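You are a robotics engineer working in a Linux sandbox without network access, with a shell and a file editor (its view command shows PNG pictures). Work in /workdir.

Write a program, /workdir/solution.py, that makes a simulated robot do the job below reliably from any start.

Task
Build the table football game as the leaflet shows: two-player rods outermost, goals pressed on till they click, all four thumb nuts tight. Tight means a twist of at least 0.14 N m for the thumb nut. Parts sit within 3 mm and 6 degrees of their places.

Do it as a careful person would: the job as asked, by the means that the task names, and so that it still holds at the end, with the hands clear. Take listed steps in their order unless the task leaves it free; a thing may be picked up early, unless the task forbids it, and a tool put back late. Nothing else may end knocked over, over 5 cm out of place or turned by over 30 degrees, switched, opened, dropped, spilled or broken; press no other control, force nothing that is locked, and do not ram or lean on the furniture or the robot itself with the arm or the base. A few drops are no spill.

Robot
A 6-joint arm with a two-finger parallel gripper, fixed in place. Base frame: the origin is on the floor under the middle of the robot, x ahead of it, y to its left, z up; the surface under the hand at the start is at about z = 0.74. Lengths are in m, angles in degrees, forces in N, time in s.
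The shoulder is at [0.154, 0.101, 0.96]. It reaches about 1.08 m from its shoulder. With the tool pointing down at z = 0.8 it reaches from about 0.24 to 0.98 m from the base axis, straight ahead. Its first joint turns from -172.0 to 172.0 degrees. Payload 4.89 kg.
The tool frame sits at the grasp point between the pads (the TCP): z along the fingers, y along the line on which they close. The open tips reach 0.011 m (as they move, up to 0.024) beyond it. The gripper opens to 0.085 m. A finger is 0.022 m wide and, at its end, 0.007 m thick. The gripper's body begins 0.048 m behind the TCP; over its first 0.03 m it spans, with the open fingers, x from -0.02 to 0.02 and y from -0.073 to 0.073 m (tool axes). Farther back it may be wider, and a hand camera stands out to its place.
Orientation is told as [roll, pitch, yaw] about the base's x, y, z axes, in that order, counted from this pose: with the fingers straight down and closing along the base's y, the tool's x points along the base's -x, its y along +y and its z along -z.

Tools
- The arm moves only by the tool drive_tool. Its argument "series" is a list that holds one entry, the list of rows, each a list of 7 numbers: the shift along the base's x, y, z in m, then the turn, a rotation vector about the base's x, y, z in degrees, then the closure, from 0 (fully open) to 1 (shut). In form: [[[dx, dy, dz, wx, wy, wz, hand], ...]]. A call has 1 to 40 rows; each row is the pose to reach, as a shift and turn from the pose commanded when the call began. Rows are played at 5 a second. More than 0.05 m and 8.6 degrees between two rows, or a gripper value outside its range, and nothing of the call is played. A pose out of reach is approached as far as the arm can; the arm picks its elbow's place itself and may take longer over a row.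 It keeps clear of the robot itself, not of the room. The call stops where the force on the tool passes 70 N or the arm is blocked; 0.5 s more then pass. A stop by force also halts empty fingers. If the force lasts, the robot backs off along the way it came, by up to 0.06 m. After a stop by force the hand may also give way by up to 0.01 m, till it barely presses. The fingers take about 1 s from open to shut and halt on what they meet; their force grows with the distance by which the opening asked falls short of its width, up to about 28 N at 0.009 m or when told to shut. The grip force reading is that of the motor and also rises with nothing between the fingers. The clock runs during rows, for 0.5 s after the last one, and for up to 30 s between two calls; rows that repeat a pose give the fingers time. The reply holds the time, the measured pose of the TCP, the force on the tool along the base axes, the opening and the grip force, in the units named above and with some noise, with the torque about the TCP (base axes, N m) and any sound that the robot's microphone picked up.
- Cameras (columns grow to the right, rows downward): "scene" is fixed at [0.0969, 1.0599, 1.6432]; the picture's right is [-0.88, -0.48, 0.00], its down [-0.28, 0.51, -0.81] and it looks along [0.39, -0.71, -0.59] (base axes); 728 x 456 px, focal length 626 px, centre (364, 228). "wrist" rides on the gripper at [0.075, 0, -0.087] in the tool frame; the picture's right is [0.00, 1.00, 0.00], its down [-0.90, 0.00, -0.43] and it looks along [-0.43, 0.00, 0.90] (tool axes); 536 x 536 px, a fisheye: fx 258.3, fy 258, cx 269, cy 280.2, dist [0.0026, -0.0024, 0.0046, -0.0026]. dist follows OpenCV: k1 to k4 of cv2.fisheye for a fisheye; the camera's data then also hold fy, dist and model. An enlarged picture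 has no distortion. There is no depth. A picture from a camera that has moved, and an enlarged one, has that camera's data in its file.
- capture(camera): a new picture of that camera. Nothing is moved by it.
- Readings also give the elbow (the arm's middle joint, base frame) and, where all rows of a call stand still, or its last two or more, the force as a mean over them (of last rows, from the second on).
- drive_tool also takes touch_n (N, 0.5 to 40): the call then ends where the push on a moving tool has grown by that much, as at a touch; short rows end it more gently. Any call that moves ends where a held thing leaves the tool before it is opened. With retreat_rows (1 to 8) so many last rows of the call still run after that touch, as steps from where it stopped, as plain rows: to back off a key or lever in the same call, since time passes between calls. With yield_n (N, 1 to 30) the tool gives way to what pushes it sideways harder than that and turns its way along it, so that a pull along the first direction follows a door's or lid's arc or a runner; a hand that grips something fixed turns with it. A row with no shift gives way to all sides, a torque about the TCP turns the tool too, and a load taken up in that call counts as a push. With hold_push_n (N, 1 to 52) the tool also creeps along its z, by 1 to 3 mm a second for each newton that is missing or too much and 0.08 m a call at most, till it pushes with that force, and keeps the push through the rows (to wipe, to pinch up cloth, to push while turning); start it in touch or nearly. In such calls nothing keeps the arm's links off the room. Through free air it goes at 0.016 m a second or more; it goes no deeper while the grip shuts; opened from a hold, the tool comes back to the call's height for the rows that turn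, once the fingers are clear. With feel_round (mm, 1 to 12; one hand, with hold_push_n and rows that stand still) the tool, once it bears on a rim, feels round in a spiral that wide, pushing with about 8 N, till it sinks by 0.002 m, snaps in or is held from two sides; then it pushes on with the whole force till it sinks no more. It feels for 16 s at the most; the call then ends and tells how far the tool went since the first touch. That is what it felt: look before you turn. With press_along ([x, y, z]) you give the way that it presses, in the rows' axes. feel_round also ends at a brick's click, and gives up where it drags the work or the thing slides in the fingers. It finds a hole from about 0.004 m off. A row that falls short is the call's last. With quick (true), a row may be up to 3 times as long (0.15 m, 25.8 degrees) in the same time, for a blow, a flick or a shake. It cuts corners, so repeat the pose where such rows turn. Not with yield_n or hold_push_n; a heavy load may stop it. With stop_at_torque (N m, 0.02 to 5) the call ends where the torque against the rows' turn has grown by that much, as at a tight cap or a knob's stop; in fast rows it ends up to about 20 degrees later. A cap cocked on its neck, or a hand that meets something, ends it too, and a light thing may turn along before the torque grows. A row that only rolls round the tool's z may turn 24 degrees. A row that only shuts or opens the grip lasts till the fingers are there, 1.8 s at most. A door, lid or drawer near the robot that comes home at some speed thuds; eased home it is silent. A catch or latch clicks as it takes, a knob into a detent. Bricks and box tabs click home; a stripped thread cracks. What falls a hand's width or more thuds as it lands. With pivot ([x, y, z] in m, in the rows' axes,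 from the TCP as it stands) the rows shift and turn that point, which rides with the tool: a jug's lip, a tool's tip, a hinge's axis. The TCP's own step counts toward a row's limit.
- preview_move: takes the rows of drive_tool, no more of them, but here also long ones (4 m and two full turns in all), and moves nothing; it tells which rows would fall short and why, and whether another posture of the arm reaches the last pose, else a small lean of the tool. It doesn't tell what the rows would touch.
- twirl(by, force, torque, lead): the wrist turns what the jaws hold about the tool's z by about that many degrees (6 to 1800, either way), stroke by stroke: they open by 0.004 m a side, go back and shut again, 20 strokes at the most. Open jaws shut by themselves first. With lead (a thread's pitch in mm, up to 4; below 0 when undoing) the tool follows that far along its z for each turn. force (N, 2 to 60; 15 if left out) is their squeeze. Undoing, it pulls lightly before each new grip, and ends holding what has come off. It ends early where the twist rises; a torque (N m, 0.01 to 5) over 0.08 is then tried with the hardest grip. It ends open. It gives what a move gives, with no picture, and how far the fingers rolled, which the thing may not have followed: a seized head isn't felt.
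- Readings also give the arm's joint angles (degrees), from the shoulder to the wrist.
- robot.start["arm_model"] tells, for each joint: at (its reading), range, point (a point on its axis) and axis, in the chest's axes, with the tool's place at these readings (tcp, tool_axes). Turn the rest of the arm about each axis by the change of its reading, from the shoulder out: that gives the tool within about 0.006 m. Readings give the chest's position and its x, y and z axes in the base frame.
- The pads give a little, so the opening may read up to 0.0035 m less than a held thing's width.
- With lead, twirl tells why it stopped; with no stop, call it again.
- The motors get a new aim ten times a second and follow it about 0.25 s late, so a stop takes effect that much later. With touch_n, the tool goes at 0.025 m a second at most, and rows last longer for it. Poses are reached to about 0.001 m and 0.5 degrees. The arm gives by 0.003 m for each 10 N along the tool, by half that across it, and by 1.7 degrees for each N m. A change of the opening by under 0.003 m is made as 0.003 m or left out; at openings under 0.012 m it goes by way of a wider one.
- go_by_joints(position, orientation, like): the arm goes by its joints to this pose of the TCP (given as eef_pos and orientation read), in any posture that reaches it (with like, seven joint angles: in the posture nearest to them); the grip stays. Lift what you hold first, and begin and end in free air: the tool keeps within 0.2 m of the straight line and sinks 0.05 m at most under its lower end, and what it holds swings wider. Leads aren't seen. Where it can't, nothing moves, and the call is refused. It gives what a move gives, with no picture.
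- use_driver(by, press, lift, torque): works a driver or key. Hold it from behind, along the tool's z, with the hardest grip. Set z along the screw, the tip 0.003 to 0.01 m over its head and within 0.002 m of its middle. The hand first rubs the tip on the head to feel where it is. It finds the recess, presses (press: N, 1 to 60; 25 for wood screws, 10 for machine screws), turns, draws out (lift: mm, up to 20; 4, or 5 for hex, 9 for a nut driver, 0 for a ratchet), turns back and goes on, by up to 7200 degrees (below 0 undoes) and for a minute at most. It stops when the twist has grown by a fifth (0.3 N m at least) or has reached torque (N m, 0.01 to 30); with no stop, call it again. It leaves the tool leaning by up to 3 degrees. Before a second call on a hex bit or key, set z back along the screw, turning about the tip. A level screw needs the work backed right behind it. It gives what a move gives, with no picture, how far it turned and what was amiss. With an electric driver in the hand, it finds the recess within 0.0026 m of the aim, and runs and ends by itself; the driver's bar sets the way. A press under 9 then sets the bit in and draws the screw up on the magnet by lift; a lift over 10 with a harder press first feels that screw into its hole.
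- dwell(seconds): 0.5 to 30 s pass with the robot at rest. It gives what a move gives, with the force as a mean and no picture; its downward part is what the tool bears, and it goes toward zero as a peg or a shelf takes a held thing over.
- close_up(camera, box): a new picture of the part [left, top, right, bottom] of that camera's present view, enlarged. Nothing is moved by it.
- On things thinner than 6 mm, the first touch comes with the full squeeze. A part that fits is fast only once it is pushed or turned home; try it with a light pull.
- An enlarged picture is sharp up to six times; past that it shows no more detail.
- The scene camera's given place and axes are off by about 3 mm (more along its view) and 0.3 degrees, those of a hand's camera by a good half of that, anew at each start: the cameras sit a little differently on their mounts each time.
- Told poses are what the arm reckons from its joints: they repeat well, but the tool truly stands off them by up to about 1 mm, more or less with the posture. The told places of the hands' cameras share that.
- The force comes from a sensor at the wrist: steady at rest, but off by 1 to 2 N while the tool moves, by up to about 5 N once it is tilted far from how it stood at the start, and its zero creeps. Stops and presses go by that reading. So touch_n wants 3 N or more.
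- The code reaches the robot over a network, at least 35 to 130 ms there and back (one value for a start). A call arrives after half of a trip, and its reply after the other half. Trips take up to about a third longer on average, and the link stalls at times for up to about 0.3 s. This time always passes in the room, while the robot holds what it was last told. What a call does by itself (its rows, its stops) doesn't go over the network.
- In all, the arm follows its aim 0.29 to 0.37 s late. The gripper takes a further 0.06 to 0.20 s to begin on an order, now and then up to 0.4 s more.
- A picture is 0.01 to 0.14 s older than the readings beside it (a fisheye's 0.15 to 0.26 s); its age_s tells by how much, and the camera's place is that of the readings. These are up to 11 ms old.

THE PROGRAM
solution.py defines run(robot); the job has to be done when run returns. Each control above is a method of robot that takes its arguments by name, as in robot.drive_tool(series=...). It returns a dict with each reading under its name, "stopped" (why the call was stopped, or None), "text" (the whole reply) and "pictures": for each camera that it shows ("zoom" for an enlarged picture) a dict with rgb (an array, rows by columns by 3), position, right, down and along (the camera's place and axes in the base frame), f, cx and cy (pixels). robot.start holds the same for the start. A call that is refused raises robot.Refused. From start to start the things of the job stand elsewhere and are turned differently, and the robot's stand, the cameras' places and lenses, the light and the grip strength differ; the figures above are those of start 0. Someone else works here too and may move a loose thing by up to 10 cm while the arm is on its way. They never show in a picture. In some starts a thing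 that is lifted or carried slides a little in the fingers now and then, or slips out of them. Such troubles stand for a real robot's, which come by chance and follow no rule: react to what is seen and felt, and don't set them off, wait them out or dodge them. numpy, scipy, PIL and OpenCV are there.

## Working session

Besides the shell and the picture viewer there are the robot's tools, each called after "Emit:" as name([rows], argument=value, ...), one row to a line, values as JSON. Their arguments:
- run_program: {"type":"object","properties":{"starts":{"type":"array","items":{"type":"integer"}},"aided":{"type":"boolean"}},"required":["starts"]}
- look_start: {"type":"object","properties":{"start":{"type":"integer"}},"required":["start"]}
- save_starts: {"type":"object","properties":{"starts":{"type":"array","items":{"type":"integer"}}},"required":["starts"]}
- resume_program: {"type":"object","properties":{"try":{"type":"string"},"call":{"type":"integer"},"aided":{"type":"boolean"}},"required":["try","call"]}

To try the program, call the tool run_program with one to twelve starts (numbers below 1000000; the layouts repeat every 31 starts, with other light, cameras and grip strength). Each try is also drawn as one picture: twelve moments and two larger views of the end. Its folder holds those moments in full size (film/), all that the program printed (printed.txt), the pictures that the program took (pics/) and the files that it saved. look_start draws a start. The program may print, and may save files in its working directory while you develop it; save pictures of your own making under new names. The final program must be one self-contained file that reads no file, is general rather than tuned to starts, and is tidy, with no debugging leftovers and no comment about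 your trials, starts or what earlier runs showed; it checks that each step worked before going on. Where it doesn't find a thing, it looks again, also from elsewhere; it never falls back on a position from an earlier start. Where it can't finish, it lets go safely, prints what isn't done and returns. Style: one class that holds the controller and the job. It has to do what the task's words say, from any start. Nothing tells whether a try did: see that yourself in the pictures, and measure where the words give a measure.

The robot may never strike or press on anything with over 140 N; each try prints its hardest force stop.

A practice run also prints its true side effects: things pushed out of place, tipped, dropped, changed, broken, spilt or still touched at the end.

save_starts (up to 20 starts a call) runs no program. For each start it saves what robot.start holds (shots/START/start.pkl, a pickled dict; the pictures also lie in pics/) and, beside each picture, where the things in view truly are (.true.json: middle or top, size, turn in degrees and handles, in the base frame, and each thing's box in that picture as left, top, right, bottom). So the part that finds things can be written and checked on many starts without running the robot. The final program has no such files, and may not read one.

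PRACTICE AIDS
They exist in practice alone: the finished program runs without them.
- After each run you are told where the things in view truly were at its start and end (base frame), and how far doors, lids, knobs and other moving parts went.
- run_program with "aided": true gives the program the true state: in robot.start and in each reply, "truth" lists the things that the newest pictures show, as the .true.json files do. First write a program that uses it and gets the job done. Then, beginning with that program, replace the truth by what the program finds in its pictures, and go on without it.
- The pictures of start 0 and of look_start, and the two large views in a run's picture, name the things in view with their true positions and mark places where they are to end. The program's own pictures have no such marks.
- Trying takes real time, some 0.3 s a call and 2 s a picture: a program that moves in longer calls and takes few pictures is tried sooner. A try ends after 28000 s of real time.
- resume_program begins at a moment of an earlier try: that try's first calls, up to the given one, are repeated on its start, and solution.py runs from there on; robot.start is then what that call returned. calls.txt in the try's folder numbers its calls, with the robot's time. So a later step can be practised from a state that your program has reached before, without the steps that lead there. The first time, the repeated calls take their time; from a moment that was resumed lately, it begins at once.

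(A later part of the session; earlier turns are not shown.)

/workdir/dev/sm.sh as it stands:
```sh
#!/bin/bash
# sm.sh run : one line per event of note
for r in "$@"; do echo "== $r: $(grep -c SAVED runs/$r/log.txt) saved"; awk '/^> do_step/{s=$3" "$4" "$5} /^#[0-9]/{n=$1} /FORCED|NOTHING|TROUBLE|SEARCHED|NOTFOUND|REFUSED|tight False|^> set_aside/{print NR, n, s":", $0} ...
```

Emit:
run_program(starts=[79,81,93,95,97,99,101,103,104,106,108,111])

```text
start 79: the program ran to its end; ended at 1790 s after 520 calls; force stops 0; side effects: none; picture: runs/030_start79/film.png
truly, at the start (base frame, m): end wall middle [0.6, -0.31, 0.768], turned 93.0 degrees; side wall middle [0.558, -0.438, 0.773], turned -2.0 degrees; top rail middle [0.554, -0.548, 0.769], turned -2.0 degrees; red score bar middle [0.695, 0.521, 0.753], turned -179.0 degrees; small white ball middle [0.617, 0.562, 0.75], turned -10.0 degrees; end wall middle [0.636, -0.359, 0.768], turned -90.0 degrees; side wall middle [0.556, -0.494, 0.773], turned -2.0 degrees; top rail middle [0.552, -0.602, 0.769], turned -2.0 degrees; blue score bar middle [0.403, 0.536, 0.753], turned 97.0 degrees; small white ball middle [0.736, 0.566, 0.75], turned -68.0 degrees; red two-player rod middle [0.643, 0.237, 0.78], turned -90.0 degrees; blue three-player rod middle [0.643, 0.337, 0.78], turned -90.0 degrees; red three-player rod middle [0.818, 0.177, 0.768], turned -2.0 degrees; blue two-player rod middle [0.643, 0.287, 0.78], turned -90.0 degrees; red goal middle [0.416, 0.28, 0.757], turned -100.0 degrees; blue goal middle [0.67, 0.436, 0.757], turned -94.0 degrees
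truly, at the end (base frame, m): end wall middle [0.662, -0.205, 0.788], turned 90.0 degrees; side wall middle [0.574, -0.06, 0.785], turned 90.0 degrees; top rail middle [0.751, -0.06, 0.815], turned 90.0 degrees; red score bar middle [0.662, 0.085, 0.823], turned -90.0 degrees; small white ball middle [0.574, -0.061, 0.828], turned -54.0 degrees; end wall middle [0.661, 0.085, 0.788], turned -90.0 degrees; side wall middle [0.75, -0.06, 0.785], turned 90.0 degrees; top rail middle [0.574, -0.061, 0.815], turned 90.0 degrees; blue score bar middle [0.663, -0.205, 0.823], turned -90.0 degrees; small white ball middle [0.751, -0.06, 0.828], turned 22.0 degrees; red two-player rod middle [0.637, 0.035, 0.793], turned -90.0 degrees; blue three-player rod middle [0.688, -0.028, 0.793], turned 90.0 degrees; red three-player rod middle [0.637, -0.093, 0.793], turned -90.0 degrees; blue two-player rod middle [0.688, -0.156, 0.793], turned 90.0 degrees; red goal middle [0.662, 0.113, 0.777], turned -90.0 degrees; blue goal middle [0.663, -0.234, 0.777], turned -90.0 degrees
end wall: it does not go in
Not done: []

start 81: the program ran to its end; ended at 1647 s after 516 calls; force stops 0; side effects: none; picture: runs/030_start81/film.png
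truly, at the start (base frame, m): end wall middle [0.676, -0.374, 0.768], turned 99.0 degrees; side wall middle [0.619, -0.467, 0.773], turned 9.0 degrees; top rail middle [0.637, -0.575, 0.769], turned 9.0 degrees; red score bar middle [0.65, 0.479, 0.753], turned 70.0 degrees; small white ball middle [0.391, 0.342, 0.75], turned 101.0 degrees; end wall middle [0.97, -0.37, 0.768], turned 15.0 degrees; side wall middle [0.628, -0.522, 0.773], turned 9.0 degrees; top rail middle [0.645, -0.629, 0.769], turned 9.0 degrees; blue score bar middle [0.579, 0.499, 0.753], turned 6.0 degrees; small white ball middle [0.76, 0.551, 0.75], turned 168.0 degrees; red two-player rod middle [0.622, 0.204, 0.78], turned -100.0 degrees; blue three-player rod middle [0.639, 0.302, 0.78], turned -100.0 degrees; red three-player rod middle [0.516, -0.158, 0.768], turned -9.0 degrees; blue two-player rod middle [0.63, 0.253, 0.78], turned -100.0 degrees; red goal middle [0.55, 0.388, 0.757], turned 84.0 degrees; blue goal middle [0.681, 0.402, 0.757], turned -115.0 degrees
truly, at the end (base frame, m): end wall middle [0.662, 0.034, 0.788], turned -90.0 degrees; side wall middle [0.575, -0.11, 0.785], turned 90.0 degrees; top rail middle [0.751, -0.11, 0.815], turned 90.0 degrees; red score bar middle [0.662, 0.034, 0.823], turned -90.0 degrees; small white ball middle [0.575, -0.11, 0.828], turned 54.0 degrees; end wall middle [0.663, -0.255, 0.788], turned 90.0 degrees; side wall middle [0.751, -0.11, 0.785], turned 90.0 degrees; top rail middle [0.575, -0.11, 0.815], turned 90.0 degrees; blue score bar middle [0.662, -0.255, 0.823], turned -90.0 degrees; small white ball middle [0.751, -0.11, 0.828], turned 78.0 degrees; red two-player rod middle [0.637, -0.014, 0.793], turned -90.0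 degrees; blue three-player rod middle [0.688, -0.078, 0.793], turned 90.0 degrees; red three-player rod middle [0.637, -0.142, 0.793], turned -90.0 degrees; blue two-player rod middle [0.689, -0.206, 0.793], turned 90.0 degrees; red goal middle [0.663, 0.063, 0.777], turned -90.0 degrees; blue goal middle [0.663, -0.284, 0.777], turned -90.0 degrees
thumb nut: it has left the fingers
Not done: []

start 93: the program ran to its end; ended at 1715 s after 511 calls; force stops 0; side effects: none; picture: runs/030_start93/film.png
truly, at the start (base frame, m): end wall middle [0.976, -0.251, 0.768], turned 8.0 degrees; side wall middle [0.644, -0.556, 0.773], turned -13.0 degrees; top rail middle [0.62, -0.663, 0.769], turned -13.0 degrees; red score bar middle [0.655, 0.385, 0.753], turned 87.0 degrees; small white ball middle [0.81, 0.277, 0.75], turned 122.0 degrees; end wall middle [0.49, -0.13, 0.768], turned 156.0 degrees; side wall middle [0.632, -0.611, 0.773], turned -13.0 degrees; top rail middle [0.608, -0.716, 0.769], turned -13.0 degrees; blue score bar middle [0.487, 0.428, 0.753], turned -164.0 degrees; small white ball middle [0.785, 0.382, 0.762], turned -95.0 degrees; red two-player rod middle [0.626, 0.142, 0.78], turned -86.0 degrees; blue three-player rod middle [0.62, 0.242, 0.78], turned -86.0 degrees; red three-player rod middle [0.629, 0.092, 0.78], turned -86.0 degrees; blue two-player rod middle [0.667, 0.443, 0.771], turned -92.0 degrees; red goal middle [0.359, 0.271, 0.757], turned 43.0 degrees; blue goal middle [0.669, 0.31, 0.757], turned -88.0 degrees
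truly, at the end (base frame, m): end wall middle [0.664, -0.305, 0.788], turned 90.0 degrees; side wall middle [0.751, -0.16, 0.785], turned -90.0 degrees; top rail middle [0.752, -0.16, 0.815], turned 90.0 degrees; red score bar middle [0.663, -0.015, 0.823], turned -90.0 degrees; small white ball middle [0.575, -0.161, 0.828], turned 117.0 degrees; end wall middle [0.663, -0.015, 0.788], turned -90.0 degrees; side wall middle [0.576, -0.16, 0.785], turned 90.0 degrees; top rail middle [0.575, -0.161, 0.815], turned 90.0 degrees; blue score bar middle [0.664, -0.305, 0.823], turned -90.0 degrees; small white ball middle [0.752, -0.16, 0.828], turned 176.0 degrees; red two-player rod middle [0.638, -0.065, 0.793], turned -90.0 degrees; blue three-player rod middle [0.689, -0.128, 0.793], turned 90.0 degrees; red three-player rod middle [0.638, -0.192, 0.793], turned -90.0 degrees; blue two-player rod middle [0.689, -0.256, 0.793], turned 90.0 degrees; red goal middle [0.663, 0.014, 0.777], turned -90.0 degrees; blue goal middle [0.663, -0.333, 0.777], turned -90.0 degrees
Not done: []

start 95: the program ran to its end; ended at 1532 s after 503 calls; force stops 0; side effects: none; picture: runs/030_start95/film.png
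truly, at the start (base frame, m): end wall middle [0.581, -0.162, 0.768], turned 16.0 degrees; side wall middle [0.655, -0.468, 0.773], turned -2.0 degrees; top rail middle [0.651, -0.578, 0.769], turned -2.0 degrees; red score bar middle [0.798, 0.452, 0.753], turned 28.0 degrees; small white ball middle [0.584, 0.424, 0.75], turned 115.0 degrees; end wall middle [0.717, -0.36, 0.768], turned -97.0 degrees; side wall middle [0.653, -0.524, 0.773], turned -2.0 degrees; top rail middle [0.65, -0.632, 0.769], turned -2.0 degrees; blue score bar middle [0.703, 0.457, 0.753], turned -145.0 degrees; small white ball middle [0.818, 0.454, 0.75], turned -37.0 degrees; red two-player rod middle [0.747, 0.2, 0.78], turned -90.0 degrees; blue three-player rod middle [0.747, 0.3, 0.78], turned -90.0 degrees; red three-player rod middle [0.747, 0.15, 0.78], turned -90.0 degrees; blue two-player rod middle [0.915, 0.369, 0.771], turned 0.0 degrees; red goal middle [0.534, 0.266, 0.757], turned 66.0 degrees; blue goal middle [0.75, 0.365, 0.757], turned -87.0 degrees
truly, at the end (base frame, m): end wall middle [0.762, 0.034, 0.788], turned -90.0 degrees; side wall middle [0.675, -0.111, 0.785], turned 90.0 degrees; top rail middle [0.851, -0.11, 0.815], turned -90.0 degrees; red score bar middle [0.763, 0.035, 0.823], turned -90.0 degrees; small white ball middle [0.851, -0.11, 0.828], turned 26.0 degrees; end wall middle [0.764, -0.256, 0.788], turned 90.0 degrees; side wall middle [0.851, -0.11, 0.785], turned 90.0 degrees; top rail middle [0.675, -0.111, 0.815], turned 90.0 degrees; blue score bar middle [0.764, -0.256, 0.823], turned -90.0 degrees; small white ball middle [0.675, -0.111, 0.828], turned -69.0 degrees; red two-player rod middle [0.738, -0.015, 0.793], turned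 -90.0 degrees; blue three-player rod middle [0.789, -0.079, 0.793], turned 90.0 degrees; red three-player rod middle [0.739, -0.142, 0.793], turned -90.0 degrees; blue two-player rod middle [0.789, -0.207, 0.793], turned 90.0 degrees; red goal middle [0.763, 0.063, 0.777], turned -90.0 degrees; blue goal middle [0.763, -0.284, 0.777], turned -90.0 degrees
Not done: []

start 97: the program ran to its end; ended at 1668 s after 502 calls; force stops 0; side effects: none; picture: runs/030_start97/film.png
truly, at the start (base frame, m): end wall middle [0.573, -0.196, 0.768], turned 91.0 degrees; side wall middle [0.604, -0.34, 0.773], turned 0.0 degrees; top rail middle [0.605, -0.45, 0.769], turned 0.0 degrees; red score bar middle [0.585, 0.541, 0.753], turned -60.0 degrees; small white ball middle [0.611, 0.683, 0.75], turned -99.0 degrees; end wall middle [0.689, -0.264, 0.768], turned -89.0 degrees; side wall middle [0.605, -0.396, 0.773], turned 0.0 degrees; top rail middle [0.605, -0.504, 0.769], turned 0.0 degrees; blue score bar middle [0.467, 0.599, 0.753], turned -119.0 degrees; small white ball middle [0.719, 0.545, 0.75], turned -144.0 degrees; red two-player rod middle [0.674, 0.35, 0.78], turned -86.0 degrees; blue three-player rod middle [0.666, 0.449, 0.78], turned -86.0 degrees; red three-player rod middle [0.677, 0.3, 0.78], turned -86.0 degrees; blue two-player rod middle [0.67, 0.399, 0.78], turned -86.0 degrees; red goal middle [0.436, 0.466, 0.757], turned -148.0 degrees; blue goal middle [0.507, 0.688, 0.757], turned 70.0 degrees
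truly, at the end (base frame, m): end wall middle [0.663, -0.105, 0.788], turned 90.0 degrees; side wall middle [0.751, 0.04, 0.785], turned -90.0 degrees; top rail middle [0.752, 0.04, 0.815], turned 90.0 degrees; red score bar middle [0.663, 0.184, 0.823], turned -90.0 degrees; small white ball middle [0.752, 0.04, 0.828], turned 173.0 degrees; end wall middle [0.664, 0.184, 0.788], turned -90.0 degrees; side wall middle [0.576, 0.04, 0.785], turned 90.0 degrees; top rail middle [0.575, 0.04, 0.815], turned 90.0 degrees; blue score bar middle [0.663, -0.105, 0.823], turned -90.0 degrees; small white ball middle [0.575, 0.04, 0.828], turned 173.0 degrees; red two-player rod middle [0.638, 0.136, 0.793], turned -90.0 degrees; blue three-player rod middle [0.689, 0.072, 0.793], turned 90.0 degrees; red three-player rod middle [0.638, 0.008, 0.793], turned -90.0 degrees; blue two-player rod middle [0.689, -0.056, 0.793], turned 90.0 degrees; red goal middle [0.663, 0.213, 0.777], turned -90.0 degrees; blue goal middle [0.663, -0.134, 0.777], turned -90.0 degrees
thumb nut: it is no longer between the fingers
Not done: []

start 99: the program ran to its end; ended at 1558 s after 489 calls; force stops 0; side effects: none; picture: runs/030_start99/film.png
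truly, at the start (base frame, m): end wall middle [0.555, -0.294, 0.768], turned 89.0 degrees; side wall middle [0.595, -0.428, 0.773], turned 0.0 degrees; top rail middle [0.595, -0.538, 0.769], turned 0.0 degrees; red score bar middle [0.678, 0.522, 0.753], turned 176.0 degrees; small white ball middle [0.799, 0.435, 0.762], turned 17.0 degrees; end wall middle [0.733, -0.338, 0.768], turned -88.0 degrees; side wall middle [0.595, -0.484, 0.773], turned 0.0 degrees; top rail middle [0.595, -0.592, 0.769], turned 0.0 degrees; blue score bar middle [0.459, 0.517, 0.753], turned -86.0 degrees; small white ball middle [0.802, 0.124, 0.75], turned -126.0 degrees; red two-player rod middle [0.601, 0.446, 0.771], turned 93.0 degrees; blue three-player rod middle [0.669, 0.364, 0.78], turned -91.0 degrees; red three-player rod middle [0.489, 0.025, 0.768], turned 8.0 degrees; blue two-player rod middle [0.668, 0.314, 0.78], turned -91.0 degrees; red goal middle [0.473, 0.582, 0.757], turned -111.0 degrees; blue goal middle [0.831, 0.616, 0.757], turned 122.0 degrees
truly, at the end (base frame, m): end wall middle [0.664, -0.205, 0.788], turned 90.0 degrees; side wall middle [0.575, -0.06, 0.785], turned 90.0 degrees; top rail middle [0.751, -0.06, 0.815], turned 90.0 degrees; red score bar middle [0.663, 0.085, 0.823], turned -90.0 degrees; small white ball middle [0.575, -0.06, 0.828], turned -25.0 degrees; end wall middle [0.663, 0.085, 0.788], turned -90.0 degrees; side wall middle [0.751, -0.06, 0.785], turned -90.0 degrees; top rail middle [0.575, -0.06, 0.815], turned 90.0 degrees; blue score bar middle [0.663, -0.205, 0.823], turned -90.0 degrees; small white ball middle [0.751, -0.06, 0.828], turned -172.0 degrees; red two-player rod middle [0.638, 0.035, 0.793],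 turned -90.0 degrees; blue three-player rod middle [0.688, -0.028, 0.793], turned 90.0 degrees; red three-player rod middle [0.638, -0.092, 0.793], turned -90.0 degrees; blue two-player rod middle [0.689, -0.156, 0.793], turned 90.0 degrees; red goal middle [0.663, 0.114, 0.777], turned -90.0 degrees; blue goal middle [0.663, -0.233, 0.777], turned -90.0 degrees
Not done: []

start 101: the program ran to its end; ended at 1676 s after 524 calls; force stops 0; side effects: none; picture: runs/030_start101/film.png
truly, at the start (base frame, m): end wall middle [0.627, -0.351, 0.768], turned 100.0 degrees; side wall middle [0.656, -0.43, 0.773], turned 3.0 degrees; top rail middle [0.662, -0.54, 0.769], turned 3.0 degrees; red score bar middle [0.781, 0.573, 0.753], turned -170.0 degrees; small white ball middle [0.61, 0.504, 0.75], turned 53.0 degrees; end wall middle [0.798, -0.162, 0.768], turned 177.0 degrees; side wall middle [0.659, -0.486, 0.773], turned 3.0 degrees; top rail middle [0.665, -0.594, 0.769], turned 3.0 degrees; blue score bar middle [0.508, 0.57, 0.753], turned 85.0 degrees; small white ball middle [0.704, 0.486, 0.75], turned -146.0 degrees; red two-player rod middle [0.66, 0.231, 0.78], turned -89.0 degrees; blue three-player rod middle [0.658, 0.331, 0.78], turned -89.0 degrees; red three-player rod middle [0.482, 0.042, 0.768], turned 8.0 degrees; blue two-player rod middle [0.659, 0.281, 0.78], turned -89.0 degrees; red goal middle [0.431, 0.451, 0.757], turned 159.0 degrees; blue goal middle [0.663, 0.413, 0.757], turned -84.0 degrees
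truly, at the end (base frame, m): end wall middle [0.663, -0.205, 0.788], turned 90.0 degrees; side wall middle [0.576, -0.06, 0.785], turned 90.0 degrees; top rail middle [0.752, -0.06, 0.815], turned 90.0 degrees; red score bar middle [0.665, 0.085, 0.823], turned -90.0 degrees; small white ball middle [0.576, -0.06, 0.828], turned 16.0 degrees; end wall middle [0.664, 0.085, 0.788], turned -90.0 degrees; side wall middle [0.752, -0.06, 0.785], turned -90.0 degrees; top rail middle [0.576, -0.06, 0.815], turned 90.0 degrees; blue score bar middle [0.663, -0.205, 0.823], turned -90.0 degrees; small white ball middle [0.752, -0.06, 0.828], turned -57.0 degrees; red two-player rod middle [0.639, 0.036, 0.793], turned -90.0 degrees; blue three-player rod middle [0.69, -0.028, 0.793], turned 90.0 degrees; red three-player rod middle [0.639, -0.092, 0.793], turned -90.0 degrees; blue two-player rod middle [0.689, -0.156, 0.793], turned 90.0 degrees; red goal middle [0.664, 0.114, 0.777], turned -90.0 degrees; blue goal middle [0.663, -0.233, 0.777], turned -90.0 degrees
red two-player rod: it has left the fingers
red two-player rod: it has left the fingers
blue two-player rod: it has left the fingers
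Not done: []

start 103: the program ran to its end; ended at 1624 s after 507 calls; force stops 0; side effects: none; picture: runs/030_start103/film.png
truly, at the start (base frame, m): end wall middle [0.565, -0.191, 0.768], turned 5.0 degrees; side wall middle [0.724, -0.449, 0.773], turned -18.0 degrees; top rail middle [0.689, -0.554, 0.769], turned -18.0 degrees; red score bar middle [0.708, 0.527, 0.753], turned -53.0 degrees; small white ball middle [0.633, 0.602, 0.75], turned -61.0 degrees; end wall middle [0.767, -0.333, 0.768], turned -88.0 degrees; side wall middle [0.706, -0.502, 0.773], turned -18.0 degrees; top rail middle [0.672, -0.605, 0.769], turned -18.0 degrees; blue score bar middle [0.552, 0.103, 0.753], turned -146.0 degrees; small white ball middle [0.774, 0.594, 0.75], turned -125.0 degrees; red two-player rod middle [0.708, 0.259, 0.78], turned -87.0 degrees; blue three-player rod middle [0.703, 0.359, 0.78], turned -87.0 degrees; red three-player rod middle [0.726, 0.196, 0.778], turned -97.0 degrees; blue two-player rod middle [0.705, 0.309, 0.78], turned -87.0 degrees; red goal middle [0.491, 0.348, 0.757], turned -87.0 degrees; blue goal middle [0.888, 0.582, 0.757], turned 135.0 degrees
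truly, at the end (base frame, m): end wall middle [0.713, 0.085, 0.788], turned -90.0 degrees; side wall middle [0.801, -0.06, 0.785], turned -90.0 degrees; top rail middle [0.801, -0.06, 0.815], turned 90.0 degrees; red score bar middle [0.713, 0.085, 0.823], turned -90.0 degrees; small white ball middle [0.625, -0.061, 0.828], turned -105.0 degrees; end wall middle [0.713, -0.205, 0.788], turned 90.0 degrees; side wall middle [0.625, -0.06, 0.785], turned 90.0 degrees; top rail middle [0.625, -0.061, 0.815], turned 90.0 degrees; blue score bar middle [0.713, -0.205, 0.823], turned -90.0 degrees; small white ball middle [0.801, -0.06, 0.828], turned -124.0 degrees; red two-player rod middle [0.689, 0.035, 0.793], turned -90.0 degrees; blue three-player rod middle [0.739, -0.028, 0.793], turned 90.0 degrees; red three-player rod middle [0.687, -0.092, 0.793], turned -90.0 degrees; blue two-player rod middle [0.738, -0.156, 0.793], turned 90.0 degrees; red goal middle [0.713, 0.113, 0.777], turned -90.0 degrees; blue goal middle [0.713, -0.234, 0.777], turned -90.0 degrees
Not done: []

start 104: the program ran to its end; ended at 1708 s after 555 calls; force stops 0; side effects: none; picture: runs/030_start104/film.png
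truly, at the start (base frame, m): end wall middle [0.637, -0.488, 0.768], turned 91.0 degrees; side wall middle [0.639, -0.576, 0.773], turned -11.0 degrees; top rail middle [0.617, -0.684, 0.769], turned -11.0 degrees; red score bar middle [0.649, 0.445, 0.753], turned 93.0 degrees; end wall middle [0.937, -0.514, 0.768], turned 110.0 degrees; side wall middle [0.628, -0.631, 0.773], turned -11.0 degrees; top rail middle [0.607, -0.737, 0.769], turned -11.0 degrees; blue score bar middle [0.554, 0.368, 0.753], turned -68.0 degrees; small white ball middle [0.769, 0.408, 0.75], turned -156.0 degrees; red two-player rod middle [0.716, 0.094, 0.78], turned -80.0 degrees; blue three-player rod middle [0.7, 0.193, 0.78], turned -80.0 degrees; red three-player rod middle [0.519, 0.138, 0.768], turned -3.0 degrees; blue two-player rod middle [0.708, 0.144, 0.78], turned -80.0 degrees; red goal middle [0.608, 0.307, 0.757], turned -88.0 degrees; blue goal middle [0.726, 0.306, 0.757], turned -24.0 degrees; thumb nut middle [0.902, -0.306, 0.746], turned 25.0 degrees
truly, at the end (base frame, m): end wall middle [0.713, -0.066, 0.788], turned -90.0 degrees; side wall middle [0.801, -0.211, 0.785], turned -90.0 degrees; top rail middle [0.801, -0.21, 0.815], turned 90.0 degrees; red score bar middle [0.714, -0.065, 0.823], turned -90.0 degrees; small white ball middle [0.801, -0.21, 0.828], turned -20.0 degrees; end wall middle [0.713, -0.355, 0.788], turned 90.0 degrees; side wall middle [0.625, -0.21, 0.785], turned 90.0 degrees; top rail middle [0.625, -0.21, 0.815], turned 90.0 degrees; blue score bar middle [0.712, -0.355, 0.823], turned -90.0 degrees; small white ball middle [0.625, -0.21, 0.828], turned 160.0 degrees; red two-player rod middle [0.688, -0.114, 0.793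], turned -90.0 degrees; blue three-player rod middle [0.738, -0.178, 0.793], turned 90.0 degrees; red three-player rod middle [0.687, -0.242, 0.793], turned -90.0 degrees; blue two-player rod middle [0.738, -0.306, 0.793], turned 90.0 degrees; red goal middle [0.714, -0.036, 0.777], turned -90.0 degrees; blue goal middle [0.712, -0.383, 0.777], turned -90.0 degrees
thumb nut: it is no longer between the fingers
red three-player rod: it is no longer between the fingers
Not done: []

start 106: the program ran to its end; ended at 1563 s after 500 calls; force stops 0; side effects: none; picture: runs/030_start106/film.png
truly, at the start (base frame, m): end wall middle [0.649, -0.304, 0.768], turned 88.0 degrees; side wall middle [0.605, -0.455, 0.773], turned -13.0 degrees; top rail middle [0.581, -0.562, 0.769], turned -13.0 degrees; red score bar middle [0.784, 0.622, 0.753], turned -76.0 degrees; small white ball middle [0.668, 0.566, 0.75], turned 121.0 degrees; end wall middle [0.651, -0.362, 0.768], turned -91.0 degrees; side wall middle [0.593, -0.509, 0.773], turned -13.0 degrees; top rail middle [0.57, -0.615, 0.769], turned -13.0 degrees; blue score bar middle [0.803, 0.547, 0.753], turned 80.0 degrees; small white ball middle [0.605, 0.57, 0.75], turned -143.0 degrees; red two-player rod middle [0.606, 0.229, 0.78], turned -89.0 degrees; blue three-player rod middle [0.605, 0.329, 0.78], turned -89.0 degrees; red three-player rod middle [0.607, 0.179, 0.78], turned -89.0 degrees; blue two-player rod middle [0.605, 0.279, 0.78], turned -89.0 degrees; red goal middle [0.445, 0.43, 0.757], turned -82.0 degrees; blue goal middle [0.601, 0.479, 0.757], turned -96.0 degrees
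truly, at the end (base frame, m): end wall middle [0.664, -0.205, 0.788], turned 90.0 degrees; side wall middle [0.575, -0.06, 0.785], turned 90.0 degrees; top rail middle [0.751, -0.06, 0.815], turned 90.0 degrees; red score bar middle [0.662, 0.084, 0.823], turned -90.0 degrees; small white ball middle [0.751, -0.06, 0.828], turned -149.0 degrees; end wall middle [0.662, 0.084, 0.788], turned -90.0 degrees; side wall middle [0.751, -0.06, 0.785], turned -90.0 degrees; top rail middle [0.575, -0.061, 0.815], turned 90.0 degrees; blue score bar middle [0.664, -0.205, 0.823], turned -90.0 degrees; small white ball middle [0.575, -0.061, 0.828], turned 171.0 degrees; red two-player rod middle [0.638, 0.036, 0.793], turned -90.0 degrees; blue three-player rod middle [0.688, -0.028, 0.793], turned 90.0 degrees; red three-player rod middle [0.638, -0.092, 0.793], turned -90.0 degrees; blue two-player rod middle [0.689, -0.156, 0.793], turned 90.0 degrees; red goal middle [0.663, 0.114, 0.777], turned -90.0 degrees; blue goal middle [0.663, -0.233, 0.777], turned -90.0 degrees
Not done: []

start 108: the program ran to its end; ended at 1596 s after 504 calls; force stops 0; side effects: none; picture: runs/030_start108/film.png
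truly, at the start (base frame, m): end wall middle [0.666, -0.483, 0.768], turned 91.0 degrees; side wall middle [0.619, -0.569, 0.773], turned -20.0 degrees; top rail middle [0.581, -0.673, 0.769], turned -20.0 degrees; red score bar middle [0.681, 0.344, 0.753], turned 22.0 degrees; small white ball middle [0.501, 0.41, 0.75], turned -6.0 degrees; end wall middle [0.414, -0.265, 0.768], turned 2.0 degrees; side wall middle [0.6, -0.622, 0.773], turned -20.0 degrees; top rail middle [0.563, -0.724, 0.769], turned -20.0 degrees; blue score bar middle [0.429, 0.274, 0.753], turned -173.0 degrees; small white ball middle [0.799, -0.024, 0.75], turned 1.0 degrees; red two-player rod middle [0.648, 0.116, 0.78], turned -92.0 degrees; blue three-player rod middle [0.651, 0.216, 0.78], turned -92.0 degrees; red three-player rod middle [0.647, 0.066, 0.78], turned -92.0 degrees; blue two-player rod middle [0.649, 0.166, 0.78], turned -92.0 degrees; red goal middle [0.589, 0.317, 0.757], turned 75.0 degrees; blue goal middle [0.412, 0.426, 0.757], turned -112.0 degrees
truly, at the end (base frame, m): end wall middle [0.662, -0.355, 0.788], turned 90.0 degrees; top rail middle [0.75, -0.211, 0.815], turned 90.0 degrees; red score bar middle [0.663, -0.065, 0.823], turned -90.0 degrees; small white ball middle [0.574, -0.211, 0.828], turned -99.0 degrees; end wall middle [0.662, -0.066, 0.788], turned -90.0 degrees; side wall middle [0.75, -0.21, 0.785], turned 90.0 degrees; top rail middle [0.574, -0.211, 0.815], turned 90.0 degrees; blue score bar middle [0.662, -0.355, 0.823], turned -90.0 degrees; small white ball middle [0.75, -0.211, 0.828], turned -44.0 degrees; red two-player rod middle [0.637, -0.115, 0.793], turned -90.0 degrees; blue three-player rod middle [0.688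, -0.179, 0.793], turned 90.0 degrees; red three-player rod middle [0.637, -0.242, 0.793], turned -90.0 degrees; blue two-player rod middle [0.688, -0.306, 0.793], turned 90.0 degrees; red goal middle [0.662, -0.037, 0.777], turned -90.0 degrees; blue goal middle [0.663, -0.384, 0.777], turned -90.0 degrees; thumb nut middle [0.751, -0.355, 0.826], turned 130.0 degrees
Not done: []

start 111: the program ran to its end; ended at 1748 s after 539 calls; force stops 0; side effects: none; picture: runs/030_start111/film.png
truly, at the start (base frame, m): end wall middle [1.043, -0.271, 0.768], turned -9.0 degrees; side wall middle [0.667, -0.499, 0.773], turned -1.0 degrees; top rail middle [0.666, -0.609, 0.769], turned -1.0 degrees; red score bar middle [0.541, 0.528, 0.753], turned -77.0 degrees; small white ball middle [0.686, 0.479, 0.75], turned 59.0 degrees; end wall middle [0.728, -0.398, 0.768], turned 91.0 degrees; side wall middle [0.667, -0.555, 0.773], turned -1.0 degrees; top rail middle [0.666, -0.663, 0.769], turned -1.0 degrees; blue score bar middle [0.684, 0.395, 0.753], turned -136.0 degrees; small white ball middle [0.797, 0.556, 0.75], turned 158.0 degrees; red two-player rod middle [0.783, 0.213, 0.78], turned -90.0 degrees; blue three-player rod middle [0.784, 0.313, 0.78], turned -90.0 degrees; red three-player rod middle [0.783, 0.163, 0.78], turned -90.0 degrees; blue two-player rod middle [0.783, 0.263, 0.78], turned -90.0 degrees; red goal middle [0.597, 0.326, 0.757], turned 179.0 degrees; blue goal middle [0.792, 0.425, 0.757], turned -104.0 degrees
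truly, at the end (base frame, m): end wall middle [0.766, -0.255, 0.788], turned 91.0 degrees; side wall middle [0.676, -0.111, 0.785], turned 91.0 degrees; top rail middle [0.852, -0.109, 0.815], turned 90.0 degrees; red score bar middle [0.763, 0.036, 0.823], turned -90.0 degrees; small white ball middle [0.852, -0.109, 0.828], turned -31.0 degrees; end wall middle [0.762, 0.035, 0.788], turned -89.0 degrees; side wall middle [0.852, -0.109, 0.785], turned -89.0 degrees; top rail middle [0.676, -0.111, 0.815], turned 90.0 degrees; blue score bar middle [0.765, -0.254, 0.823], turned -89.0 degrees; small white ball middle [0.676, -0.111, 0.828], turned -160.0 degrees; red two-player rod middle [0.739, -0.014, 0.793], turned -90.0 degrees; blue three-player rod middle [0.789, -0.078, 0.793], turned 90.0 degrees; red three-player rod middle [0.74, -0.142, 0.793], turned -90.0 degrees; blue two-player rod middle [0.79, -0.205, 0.793], turned 90.0 degrees; red goal middle [0.763, 0.064, 0.777], turned -89.0 degrees; blue goal middle [0.765, -0.283, 0.777], turned -89.0 degrees
thumb nut: it has left the fingers
blue three-player rod: it has left the fingers
Not done: []
```

```bash
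cd /workdir; grep -h leant runs/030_*/log.txt | cut -c1-300; echo ---; for r in runs/030_*; do echo -n "$r tight:"; grep -c "tight True" $r/log.txt | tr '\n' ' '; echo -n " clicks:"; grep -ciE "heard.*(snap|click)" $r/log.txt | tr '\n' ' '; echo -n " thud:"; grep -ciE "heard.*thud" $r/log.txt | tr '\n' ' '; echo -n " crack:"; grep -ciE "crack" $r/log.txt; done; dev/sm.sh $(ls runs | grep ^030_) | cut -c1-140; cat runs/030_*/log.txt | grep -oE " g[0-9]+ .*" | sed -E 's/^ g[0-9]+ +//; s/-?[0-9]+(\.[0-9]+)?/N/g' | cut -c1-110 | sort | uniq -c | sort -rn | head -30
```

```text
---
runs/030_start101 tight:4  clicks:2  thud:0  crack:0
runs/030_start103 tight:4  clicks:2  thud:0  crack:0
runs/030_start104 tight:4  clicks:2  thud:0  crack:0
runs/030_start106 tight:4  clicks:2  thud:0  crack:0
runs/030_start108 tight:4  clicks:2  thud:0  crack:0
runs/030_start111 tight:4  clicks:2  thud:0  crack:0
runs/030_start79 tight:4  clicks:2  thud:0  crack:0
runs/030_start81 tight:4  clicks:2  thud:0  crack:0
runs/030_start93 tight:4  clicks:2  thud:0  crack:0
runs/030_start95 tight:4  clicks:2  thud:0  crack:0
runs/030_start97 tight:4  clicks:2  thud:0  crack:0
runs/030_start99 tight:4  clicks:2  thud:0  crack:0
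== 030_start101: 21 saved
180 #89 end wall : > set_aside
418 #212 red two-player rod: TROUBLE it has left the fingers
434 #221 red two-player rod: SEARCHED (687.6 231.5 788.9 | 0.16 -0.92 -88.70) share 0.81 n 1708 merit 1.59 red two-player rod v43 cpu 21
450 #227 red two-player rod: TROUBLE it has left the fingers
466 #236 red two-player rod: SEARCHED (659.1 155.0 786.1 | 13.07 -1.16 -83.77) share 0.73 n 1704 merit 1.48 red two-player rod v49 cpu 22
561 #277 blue two-player rod: TROUBLE it has left the fingers
577 #286 blue two-player rod: SEARCHED (693.9 188.7 770.6 | -42.32 69.95 -154.45) share 0.80 n 1908 merit 1.55 blue two-player rod v63 cpu 1
== 030_start103: 21 saved
180 #89 end wall : > set_aside
342 #176 blue goal : > set_aside 
803 #412 thumb nut : > set_aside 
== 030_start104: 21 saved
191 #94 end wall : TROUBLE it is no longer between the fingers
206 #103 end wall : SEARCHED (863.0 -238.3 739.8 | -0.08 -0.12 6.21) share 0.83 n 283 merit 1.74 thumb nut v24 cpu 3
221 #109 end wall : > set_aside
239 #118 end wall : > set_aside
257 #127 end wall : > set_aside
276 #137 end wall : > set_aside
475 #243 red three-player rod: TROUBLE it is no longer between the fingers
490 #252 red three-player rod: SEARCHED (521.3 164.1 776.6 | -0.24 0.18 -3.61) share 0.75 n 1890 merit 1.59 red three-player rod v52 cpu 22
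== 030_start106: 21 saved
181 #89 end wall : > set_aside
199 #98 end wall : > set_aside
794 #406 thumb nut : > set_aside 
== 030_start108: 21 saved
183 #90 end wall : > set_aside
201 #99 end wall : > set_aside
219 #108 end wall : > set_aside
== 030_start111: 21 saved
128 #58 end wall : > set_aside 
203 #101 end wall : > set_aside
205 #102 end wall : TROUBLE it has left the fingers
221 #111 end wall : SEARCHED (751.1 -359.8 738.7 | -0.07 0.03 -4.99) share 0.80 n 283 merit 1.69 thumb nut v25 cpu 2
234 #116 end wall : > set_aside
518 #261 blue three-player rod: TROUBLE it has left the fingers
534 #270 blue three-player rod: SEARCHED (809.3 313.8 787.9 | 0.08 0.15 -90.10) share 0.80 n 1196 merit 1.52 blue three-player rod v55 cpu 1
869 #445 thumb nut : > set_aside 
== 030_start79: 21 saved
166 #80 end wall : TROUBLE it does not go in
226 #115 end wall : > set_aside
244 #124 end wall : > set_aside
== 030_start81: 21 saved
181 #90 end wall : > set_aside
199 #99 end wall : > set_aside
702 #355 thumb nut : TROUBLE it has left the fingers
718 #364 thumb nut : SEARCHED (539.5 -361.5 739.6 | -0.08 0.04 0.00) share 0.84 n 282 merit 1.75 thumb nut v68 cpu 2
== 030_start93: 21 saved
184 #92 end wall : > set_aside
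726 #377 thumb nut : tight False
== 030_start95: 21 saved
182 #91 end wall : > set_aside
200 #100 end wall : > set_aside
218 #109 end wall : > set_aside
== 030_start97: 21 saved
607 #298 thumb nut : TROUBLE it is no longer between the fingers
622 #307 thumb nut : SEARCHED (968.4 -214.5 740.7 | -0.01 -0.06 5.02) share 0.87 n 284 merit 1.79 thumb nut v61 cpu 2
797 #409 thumb nut : > set_aside 
== 030_start99: 21 saved
179 #88 end wall : > set_aside
338 #174 blue goal : > set_aside 
   4854 
    100 fingers rolled: N strokes: N
     49 STOP the twist at the wrist rose to the torque asked for fingers rolled: N strokes: N stopped: the twist at th
     28 STOP stopped in row N: the force on the tool changed by as much as was ask 
     24 heard: snap
      3 STOP stopped in row N: the held thing left the tool; the commanded pose is  
      3 STOP stopped in row N: the held thing left the tool; the commanded pose is 
```

View /workdir/runs/030_start111/film.png

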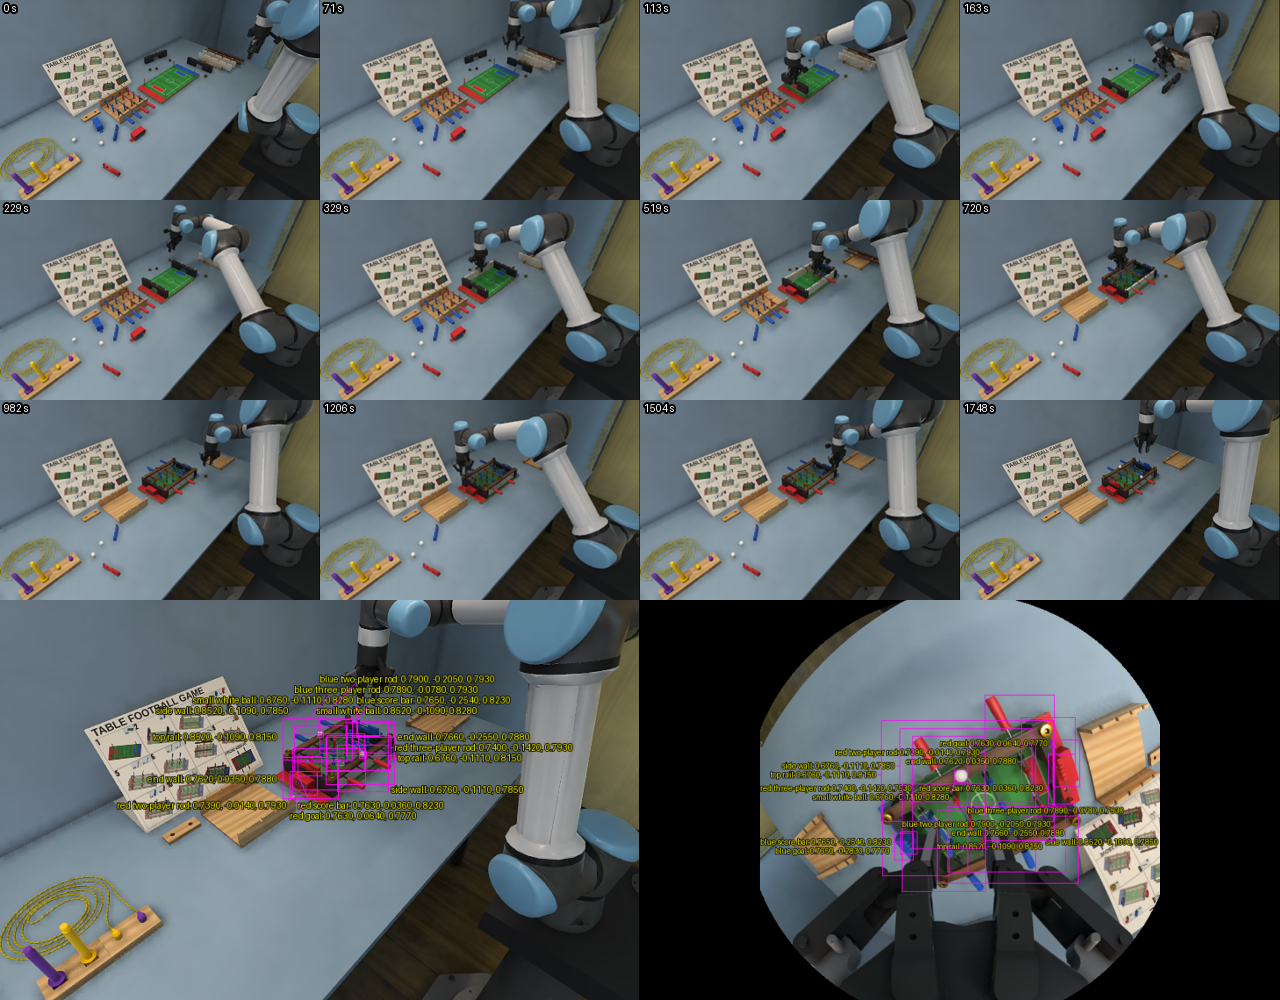

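```bash
cd /workdir && sed -n 100,205p runs/030_start79/log.txt | cut -c1-210
```

```text
#46 t118.0 drive 4  [662.4, 84.6, 816.7] [0.2, -0.1, 0.4] F [0.26, -1.51, 0.14] T [0.22, 0.01, 0.02] w22.0 g29  
#47 t119.5 drive 4  [662.0, 84.5, 812.2] [0.2, -0.1, 0.4] F [-0.22, -0.39, -0.49] T [0.07, -0.03, -0.01] w22.0 g29  
#48 t121.0 drive 4  [662.0, 84.7, 810.7] [0.2, -0.1, 0.4] F [-0.61, -0.42, 0.6] T [0.08, -0.1, 0.02] w22.0 g29  
#49 t122.5 drive 4  [662.1, 84.8, 810.7] [0.1, -0.2, 0.4] F [-1.33, -0.26, 5.43] T [0.04, -0.18, 0.0] w22.0 g29  
   bears at 0.3
> let_go
#50 t124.4 drive 2  [662.0, 84.8, 810.7] [0.2, -0.1, 0.4] F [-0.47, -0.42, 0.72] T [0.04, -0.01, 0.01] w32.0 g0  
#51 t126.3 drive 6  [661.7, 84.5, 878.4] [0.2, -0.2, 0.4] F [0.2, -1.0, 0.1] T [0.11, 0.03, 0.0] w32.0 g0  
#52 capture {'camera': 'wrist'}
  view 13
> measure_board 
   board (662.8 -59.5 760.1 | -0.05 0.04 -89.90) share 1.00 n 521
> sits end wall  
   off (-0.1 -0.3 0.8 | -0.31 -0.00 0.19) share 0.86 n 420 True
SAVED 52 cpu 45
> do_step end wall
> pick end wall 
#53 t130.8 drive 13 {'quick': True} [598.7, -309.1, 876.1] [0.2, 0.0, 3.4] F [-0.12, -0.06, 0.46] T [-0.06, 0.04, 0.02] w40.0 g0  
#54 capture {'camera': 'wrist'}
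  view 14
> locate end wall 
   found (599.1 -308.8 740.3 | 0.11 0.13 93.40) share 0.91 n 445
   plan cost 0.0 width 22.0 fits 1 tilt 0 (599.1 -308.8 740.3 | 0.11 0.13 93.40)
#55 t136.0 drive 15 {'touch_n': 7} [599.2, -308.7, 790.9] [-0.2, 0.1, 3.4] F [0.0, -0.8, 0.7] T [0.08, 0.02, 0.02] w40.0 g0  
#56 capture {'camera': 'wrist'}
  view 15
   preclose (599.7 -308.7 739.9 | 0.10 0.16 93.42) share 0.97 n 322
#57 t138.1 drive 2  [599.1, -308.7, 790.9] [-0.2, 0.0, 3.4] F [0.09, -0.75, 0.95] T [0.17, -0.02, 0.03] w22.0 g29  
> fit_in 
#58 t142.1 drive 14 {'quick': True} [663.5, -204.2, 890.3] [0.1, 0.0, 0.3] F [0.62, -0.38, -0.37] T [-0.05, 0.1, 0.03] w22.0 g29  
#59 capture {'camera': 'wrist'}
  view 16
   held (-0.5 0.6 50.7 | -179.82 -0.03 89.95) share 0.90 n 281 slid -0.5 0.6 0.1 | 0.0 0.2 -0.0
> measure_board 
   board (662.2 -59.2 760.0 | -0.05 0.04 -89.93) share 1.00 n 415
#60 t146.2 drive 7 {'touch_n': 7} [661.4, -204.7, 879.6] [0.0, -0.2, -0.1] F [0.2, -0.92, -0.49] T [0.11, 0.03, 0.01] w22.0 g29  
> lower   
#61 t147.7 drive 4  [661.7, -204.8, 878.1] [0.0, -0.2, -0.1] F [0.25, -0.82, -0.17] T [0.07, 0.04, 0.03] w22.0 g29  
#62 t149.2 drive 4  [661.8, -204.7, 875.8] [0.0, -0.2, -0.1] F [0.54, -0.72, 0.11] T [0.11, 0.08, 0.0] w22.0 g29  
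#63 t150.7 drive 4  [661.7, -204.7, 873.2] [-0.1, -0.2, -0.1] F [0.27, -0.77, -0.1] T [0.04, 0.08, 0.0] w22.0 g28  
#64 t152.2 drive 4  [661.5, -204.8, 871.5] [-0.1, -0.2, -0.1] F [0.03, -0.49, -0.12] T [0.02, 0.03, -0.01] w22.0 g28  
#65 t153.7 drive 4  [661.7, -204.6, 869.0] [-0.1, -0.2, -0.1] F [-0.04, -0.91, -0.34] T [0.07, -0.03, 0.01] w22.0 g29  
#66 t155.2 drive 4  [661.7, -204.9, 866.9] [0.0, -0.2, -0.1] F [0.01, -0.94, -0.14] T [0.1, 0.0, 0.01] w22.0 g28  
#67 t156.7 drive 4  [661.9, -204.9, 864.9] [0.0, -0.2, -0.1] F [-0.15, -0.99, -0.1] T [0.14, -0.04, 0.02] w22.0 g29  
> wiggle 
#68 t161.0 drive 18  [661.7, -204.8, 864.7] [-0.2, -0.3, -0.1] F [-0.21, -1.0, -1.22] T [0.15, -0.03, 0.03] w22.0 g29  
> wiggle 
#69 t165.3 drive 18  [661.6, -205.2, 864.8] [0.0, -0.4, -0.3] F [-0.32, -0.89, -0.46] T [0.09, -0.04, 0.01] w22.0 g28  
#70 t166.8 drive 4  [661.9, -205.2, 860.8] [0.0, -0.4, -0.3] F [-0.26, -0.65, -0.81] T [0.06, -0.02, 0.0] w22.0 g29  
#71 t168.3 drive 4  [661.5, -205.1, 857.1] [0.0, -0.4, -0.3] F [-0.7, -0.96, -0.4] T [0.14, -0.1, 0.0] w22.0 g29  
> wiggle 
#72 t172.6 drive 18  [661.4, -205.1, 857.1] [-0.1, -0.4, -0.2] F [-0.95, -1.08, -0.46] T [0.16, -0.13, 0.01] w22.0 g29  
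> wiggle 
#73 t176.9 drive 18  [661.9, -204.7, 856.6] [-0.1, -0.4, 0.1] F [0.76, -0.22, -0.48] T [0.03, 0.14, 0.0] w22.0 g29  
#74 t178.4 drive 4  [661.9, -204.8, 852.7] [-0.1, -0.4, 0.1] F [-0.26, -0.41, -0.76] T [0.01, -0.01, 0.01] w22.0 g29  
#75 t179.9 drive 4  [662.2, -204.8, 848.7] [-0.1, -0.4, 0.1] F [-0.63, -0.02, -0.78] T [-0.01, -0.13, 0.01] w22.0 g29  
> wiggle 
#76 t184.2 drive 18  [662.0, -205.2, 848.9] [-0.1, 0.0, -0.3] F [-0.57, -1.0, -0.31] T [0.15, -0.06, 0.01] w22.0 g28  
> wiggle 
#77 t188.5 drive 18  [661.8, -204.7, 848.9] [0.1, -0.3, -0.2] F [-0.67, -0.56, -0.21] T [0.11, -0.06, 0.01] w22.0 g29  
> wiggle 
#78 t192.8 drive 18  [661.7, -204.7, 849.0] [-0.1, -0.2, -0.3] F [-0.58, -0.56, -0.16] T [0.07, -0.07, 0.02] w22.0 g30  
> wiggle 
#79 t197.1 drive 18  [661.9, -205.0, 848.3] [0.0, -0.4, -0.1] F [-0.38, -0.77, 0.45] T [0.11, -0.05, 0.01] w22.0 g29  
> wiggle 
#80 t201.4 drive 18  [661.2, -205.0, 848.9] [0.0, -0.1, -0.1] F [-0.16, -0.89, -0.67] T [0.15, -0.02, 0.03] w22.0 g29  
TROUBLE it does not go in
> recover
#81 t203.7 drive 8  [661.5, -204.9, 878.6] [0.0, -0.1, -0.1] F [-0.54, -0.5, -1.22] T [0.09, -0.06, -0.01] w22.0 g28  
> do_step end wall
> fit_in 
#82 t206.2 drive 9 {'quick': True} [661.8, -204.8, 890.6] [0.0, -0.1, -0.1] F [-0.1, -1.01, -0.46] T [0.12, 0.03, 0.01] w22.0 g29  
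#83 capture {'camera': 'wrist'}
  view 17
   held (-0.1 0.5 50.8 | -179.86 -0.04 89.92) share 0.90 n 282 slid 0.4 -0.1 0.1 | 0.0 -0.0 -0.0
> measure_board 
   board (662.0 -59.2 760.0 | -0.05 0.04 -89.96) share 1.00 n 416
#84 t209.9 drive 6 {'touch_n': 7} [661.5, -205.3, 880.4] [0.0, -0.1, -0.1] F [-0.71, -0.91, -0.34] T [0.13, -0.11, 0.03] w22.0 g29  
> lower   
#85 t211.4 drive 4  [661.5, -204.7, 877.9] [0.0, -0.1, -0.1] F [-0.91, -0.85, -0.81] T [0.11, -0.13, 0.01] w22.0 g28  
#86 t212.9 drive 4  [661.7, -204.9, 876.1] [0.0, -0.1, -0.1] F [-0.36, -1.42, -0.34] T [0.24, -0.05, 0.01] w22.0 g29  
#87 t214.4 drive 4  [661.6, -205.1, 873.5] [0.0, -0.1, -0.1] F [-0.53, -1.04, -0.46] T [0.14, -0.12, 0.0] w22.0 g28  
#88 t215.8 drive 4  [661.8, -205.1, 871.7] [0.0, -0.1, -0.1] F [-0.86, -1.12, -0.38] T [0.11, -0.12, 0.02] w22.0 g29  
#89 t217.3 drive 4  [662.1, -205.1, 869.2] [0.0, -0.1, -0.1] F [-0.92, -1.09, 0.04] T [0.15, -0.09, 0.04] w22.0 g29  
#90 t218.8 drive 4  [662.1, -205.1, 867.3] [0.0, -0.1, -0.1] F [-0.43, -1.14, 0.43] T [0.13, -0.05, 0.02] w22.0 g29  
#91 t220.3 drive 4  [662.0, -205.1, 864.8] [0.0, -0.1, -0.1] F [-0.09, -0.72, 0.25] T [0.11, -0.03, 0.02] w22.0 g28  
#92 t221.8 drive 4  [662.1, -205.0, 860.7] [0.0, -0.1, -0.1] F [0.05, -1.2, -0.2] T [0.14, 0.02, 0.04] w22.0 g28  
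#93 t223.3 drive 4  [662.1, -205.4, 856.8] [0.0, -0.1, -0.1] F [-0.06, -0.42, 0.16] T [0.06, 0.01, 0.02] w22.0 g28  
#94 t224.8 drive 4  [662.3, -205.3, 853.2] [0.0, -0.1, -0.1] F [-1.0, -0.99, 0.46] T [0.14, -0.13, 0.01] w22.0 g29  
#95 t226.3 drive 4  [662.0, -205.3, 848.8] [0.0, -0.1, -0.1] F [0.12, -0.79, 0.34] T [0.14, 0.05, 0.02] w22.0 g29  
#96 t227.8 drive 4  [662.3, -205.4, 845.3] [0.0, -0.1, -0.1] F [0.13, -0.37, -0.31] T [0.01, 0.05, 0.02] w22.0 g28  
#97 t229.3 drive 4  [662.1, -205.0, 840.6] [0.0, -0.1, -0.1] F [-0.77, -0.71, -0.24] T [0.11, -0.11, 0.02] w22.0 g29  
#98 t230.8 drive 4  [662.2, -204.9, 836.8] [0.0, -0.1, -0.1] F [-0.14, -0.63, -0.15] T [0.07, -0.02, 0.02] w22.0 g29  
#99 t232.3 drive 4  [662.1, -205.0, 833.0] [0.0, -0.1, -0.1] F [-0.27, -0.46, 0.29] T [0.01, -0.06, 0.03] w22.0 g29  
#100 t233.8 drive 4  [662.3, -205.0, 829.1] [0.0, -0.1, -0.1] F [0.38, -0.37, 0.43] T [0.04, 0.06, 0.02] w22.0 g29  
#101 t235.3 drive 4  [662.3, -205.1, 825.0] [0.0, -0.1, -0.1] F [-0.88, -0.46, -0.09] T [0.01, -0.15, 0.03] w22.0 g29  
> wiggle 
#102 t239.6 drive 18  [662.0, -205.5, 824.5] [0.0, -0.1, -0.2] F [-0.44, -0.57, 0.24] T [0.07, -0.02, 0.01] w22.0 g29  
#103 t241.1 drive 4  [662.0, -205.4, 820.8] [0.0, -0.1, -0.2] F [-0.13, -0.3, -0.05] T [0.01, -0.02, 0.01] w22.0 g29  
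#104 t242.6 drive 4  [661.4, -205.0, 817.1] [0.0, -0.1, -0.2] F [0.09, -0.31, -0.12] T [0.02, 0.03, 0.02] w22.0 g29  
#105 t244.1 drive 4  [661.7, -205.2, 813.1] [0.0, -0.1, -0.2] F [0.46, -0.47, 0.02] T [0.09, 0.06, 0.03] w22.0 g29  
#106 t245.6 drive 4  [661.7, -205.3, 811.1] [0.0, -0.1, -0.2] F [-0.07, -0.68, 1.5] T [0.12, -0.11, 0.03] w22.0 g28  
#107 t247.1 drive 4  [661.8, -205.3, 811.1] [0.0, -0.2, -0.2] F [-0.95, -0.28, 5.75] T [0.1, -0.17, 0.02] w22.0 g29  
   bears at 0.5
> let_go
#108 t249.0 drive 2  [661.7, -205.3, 811.1] [0.0, -0.2, -0.2] F [-0.22, -0.85, 1.57] T [0.11, -0.02, 0.02] w32.0 g0  
```

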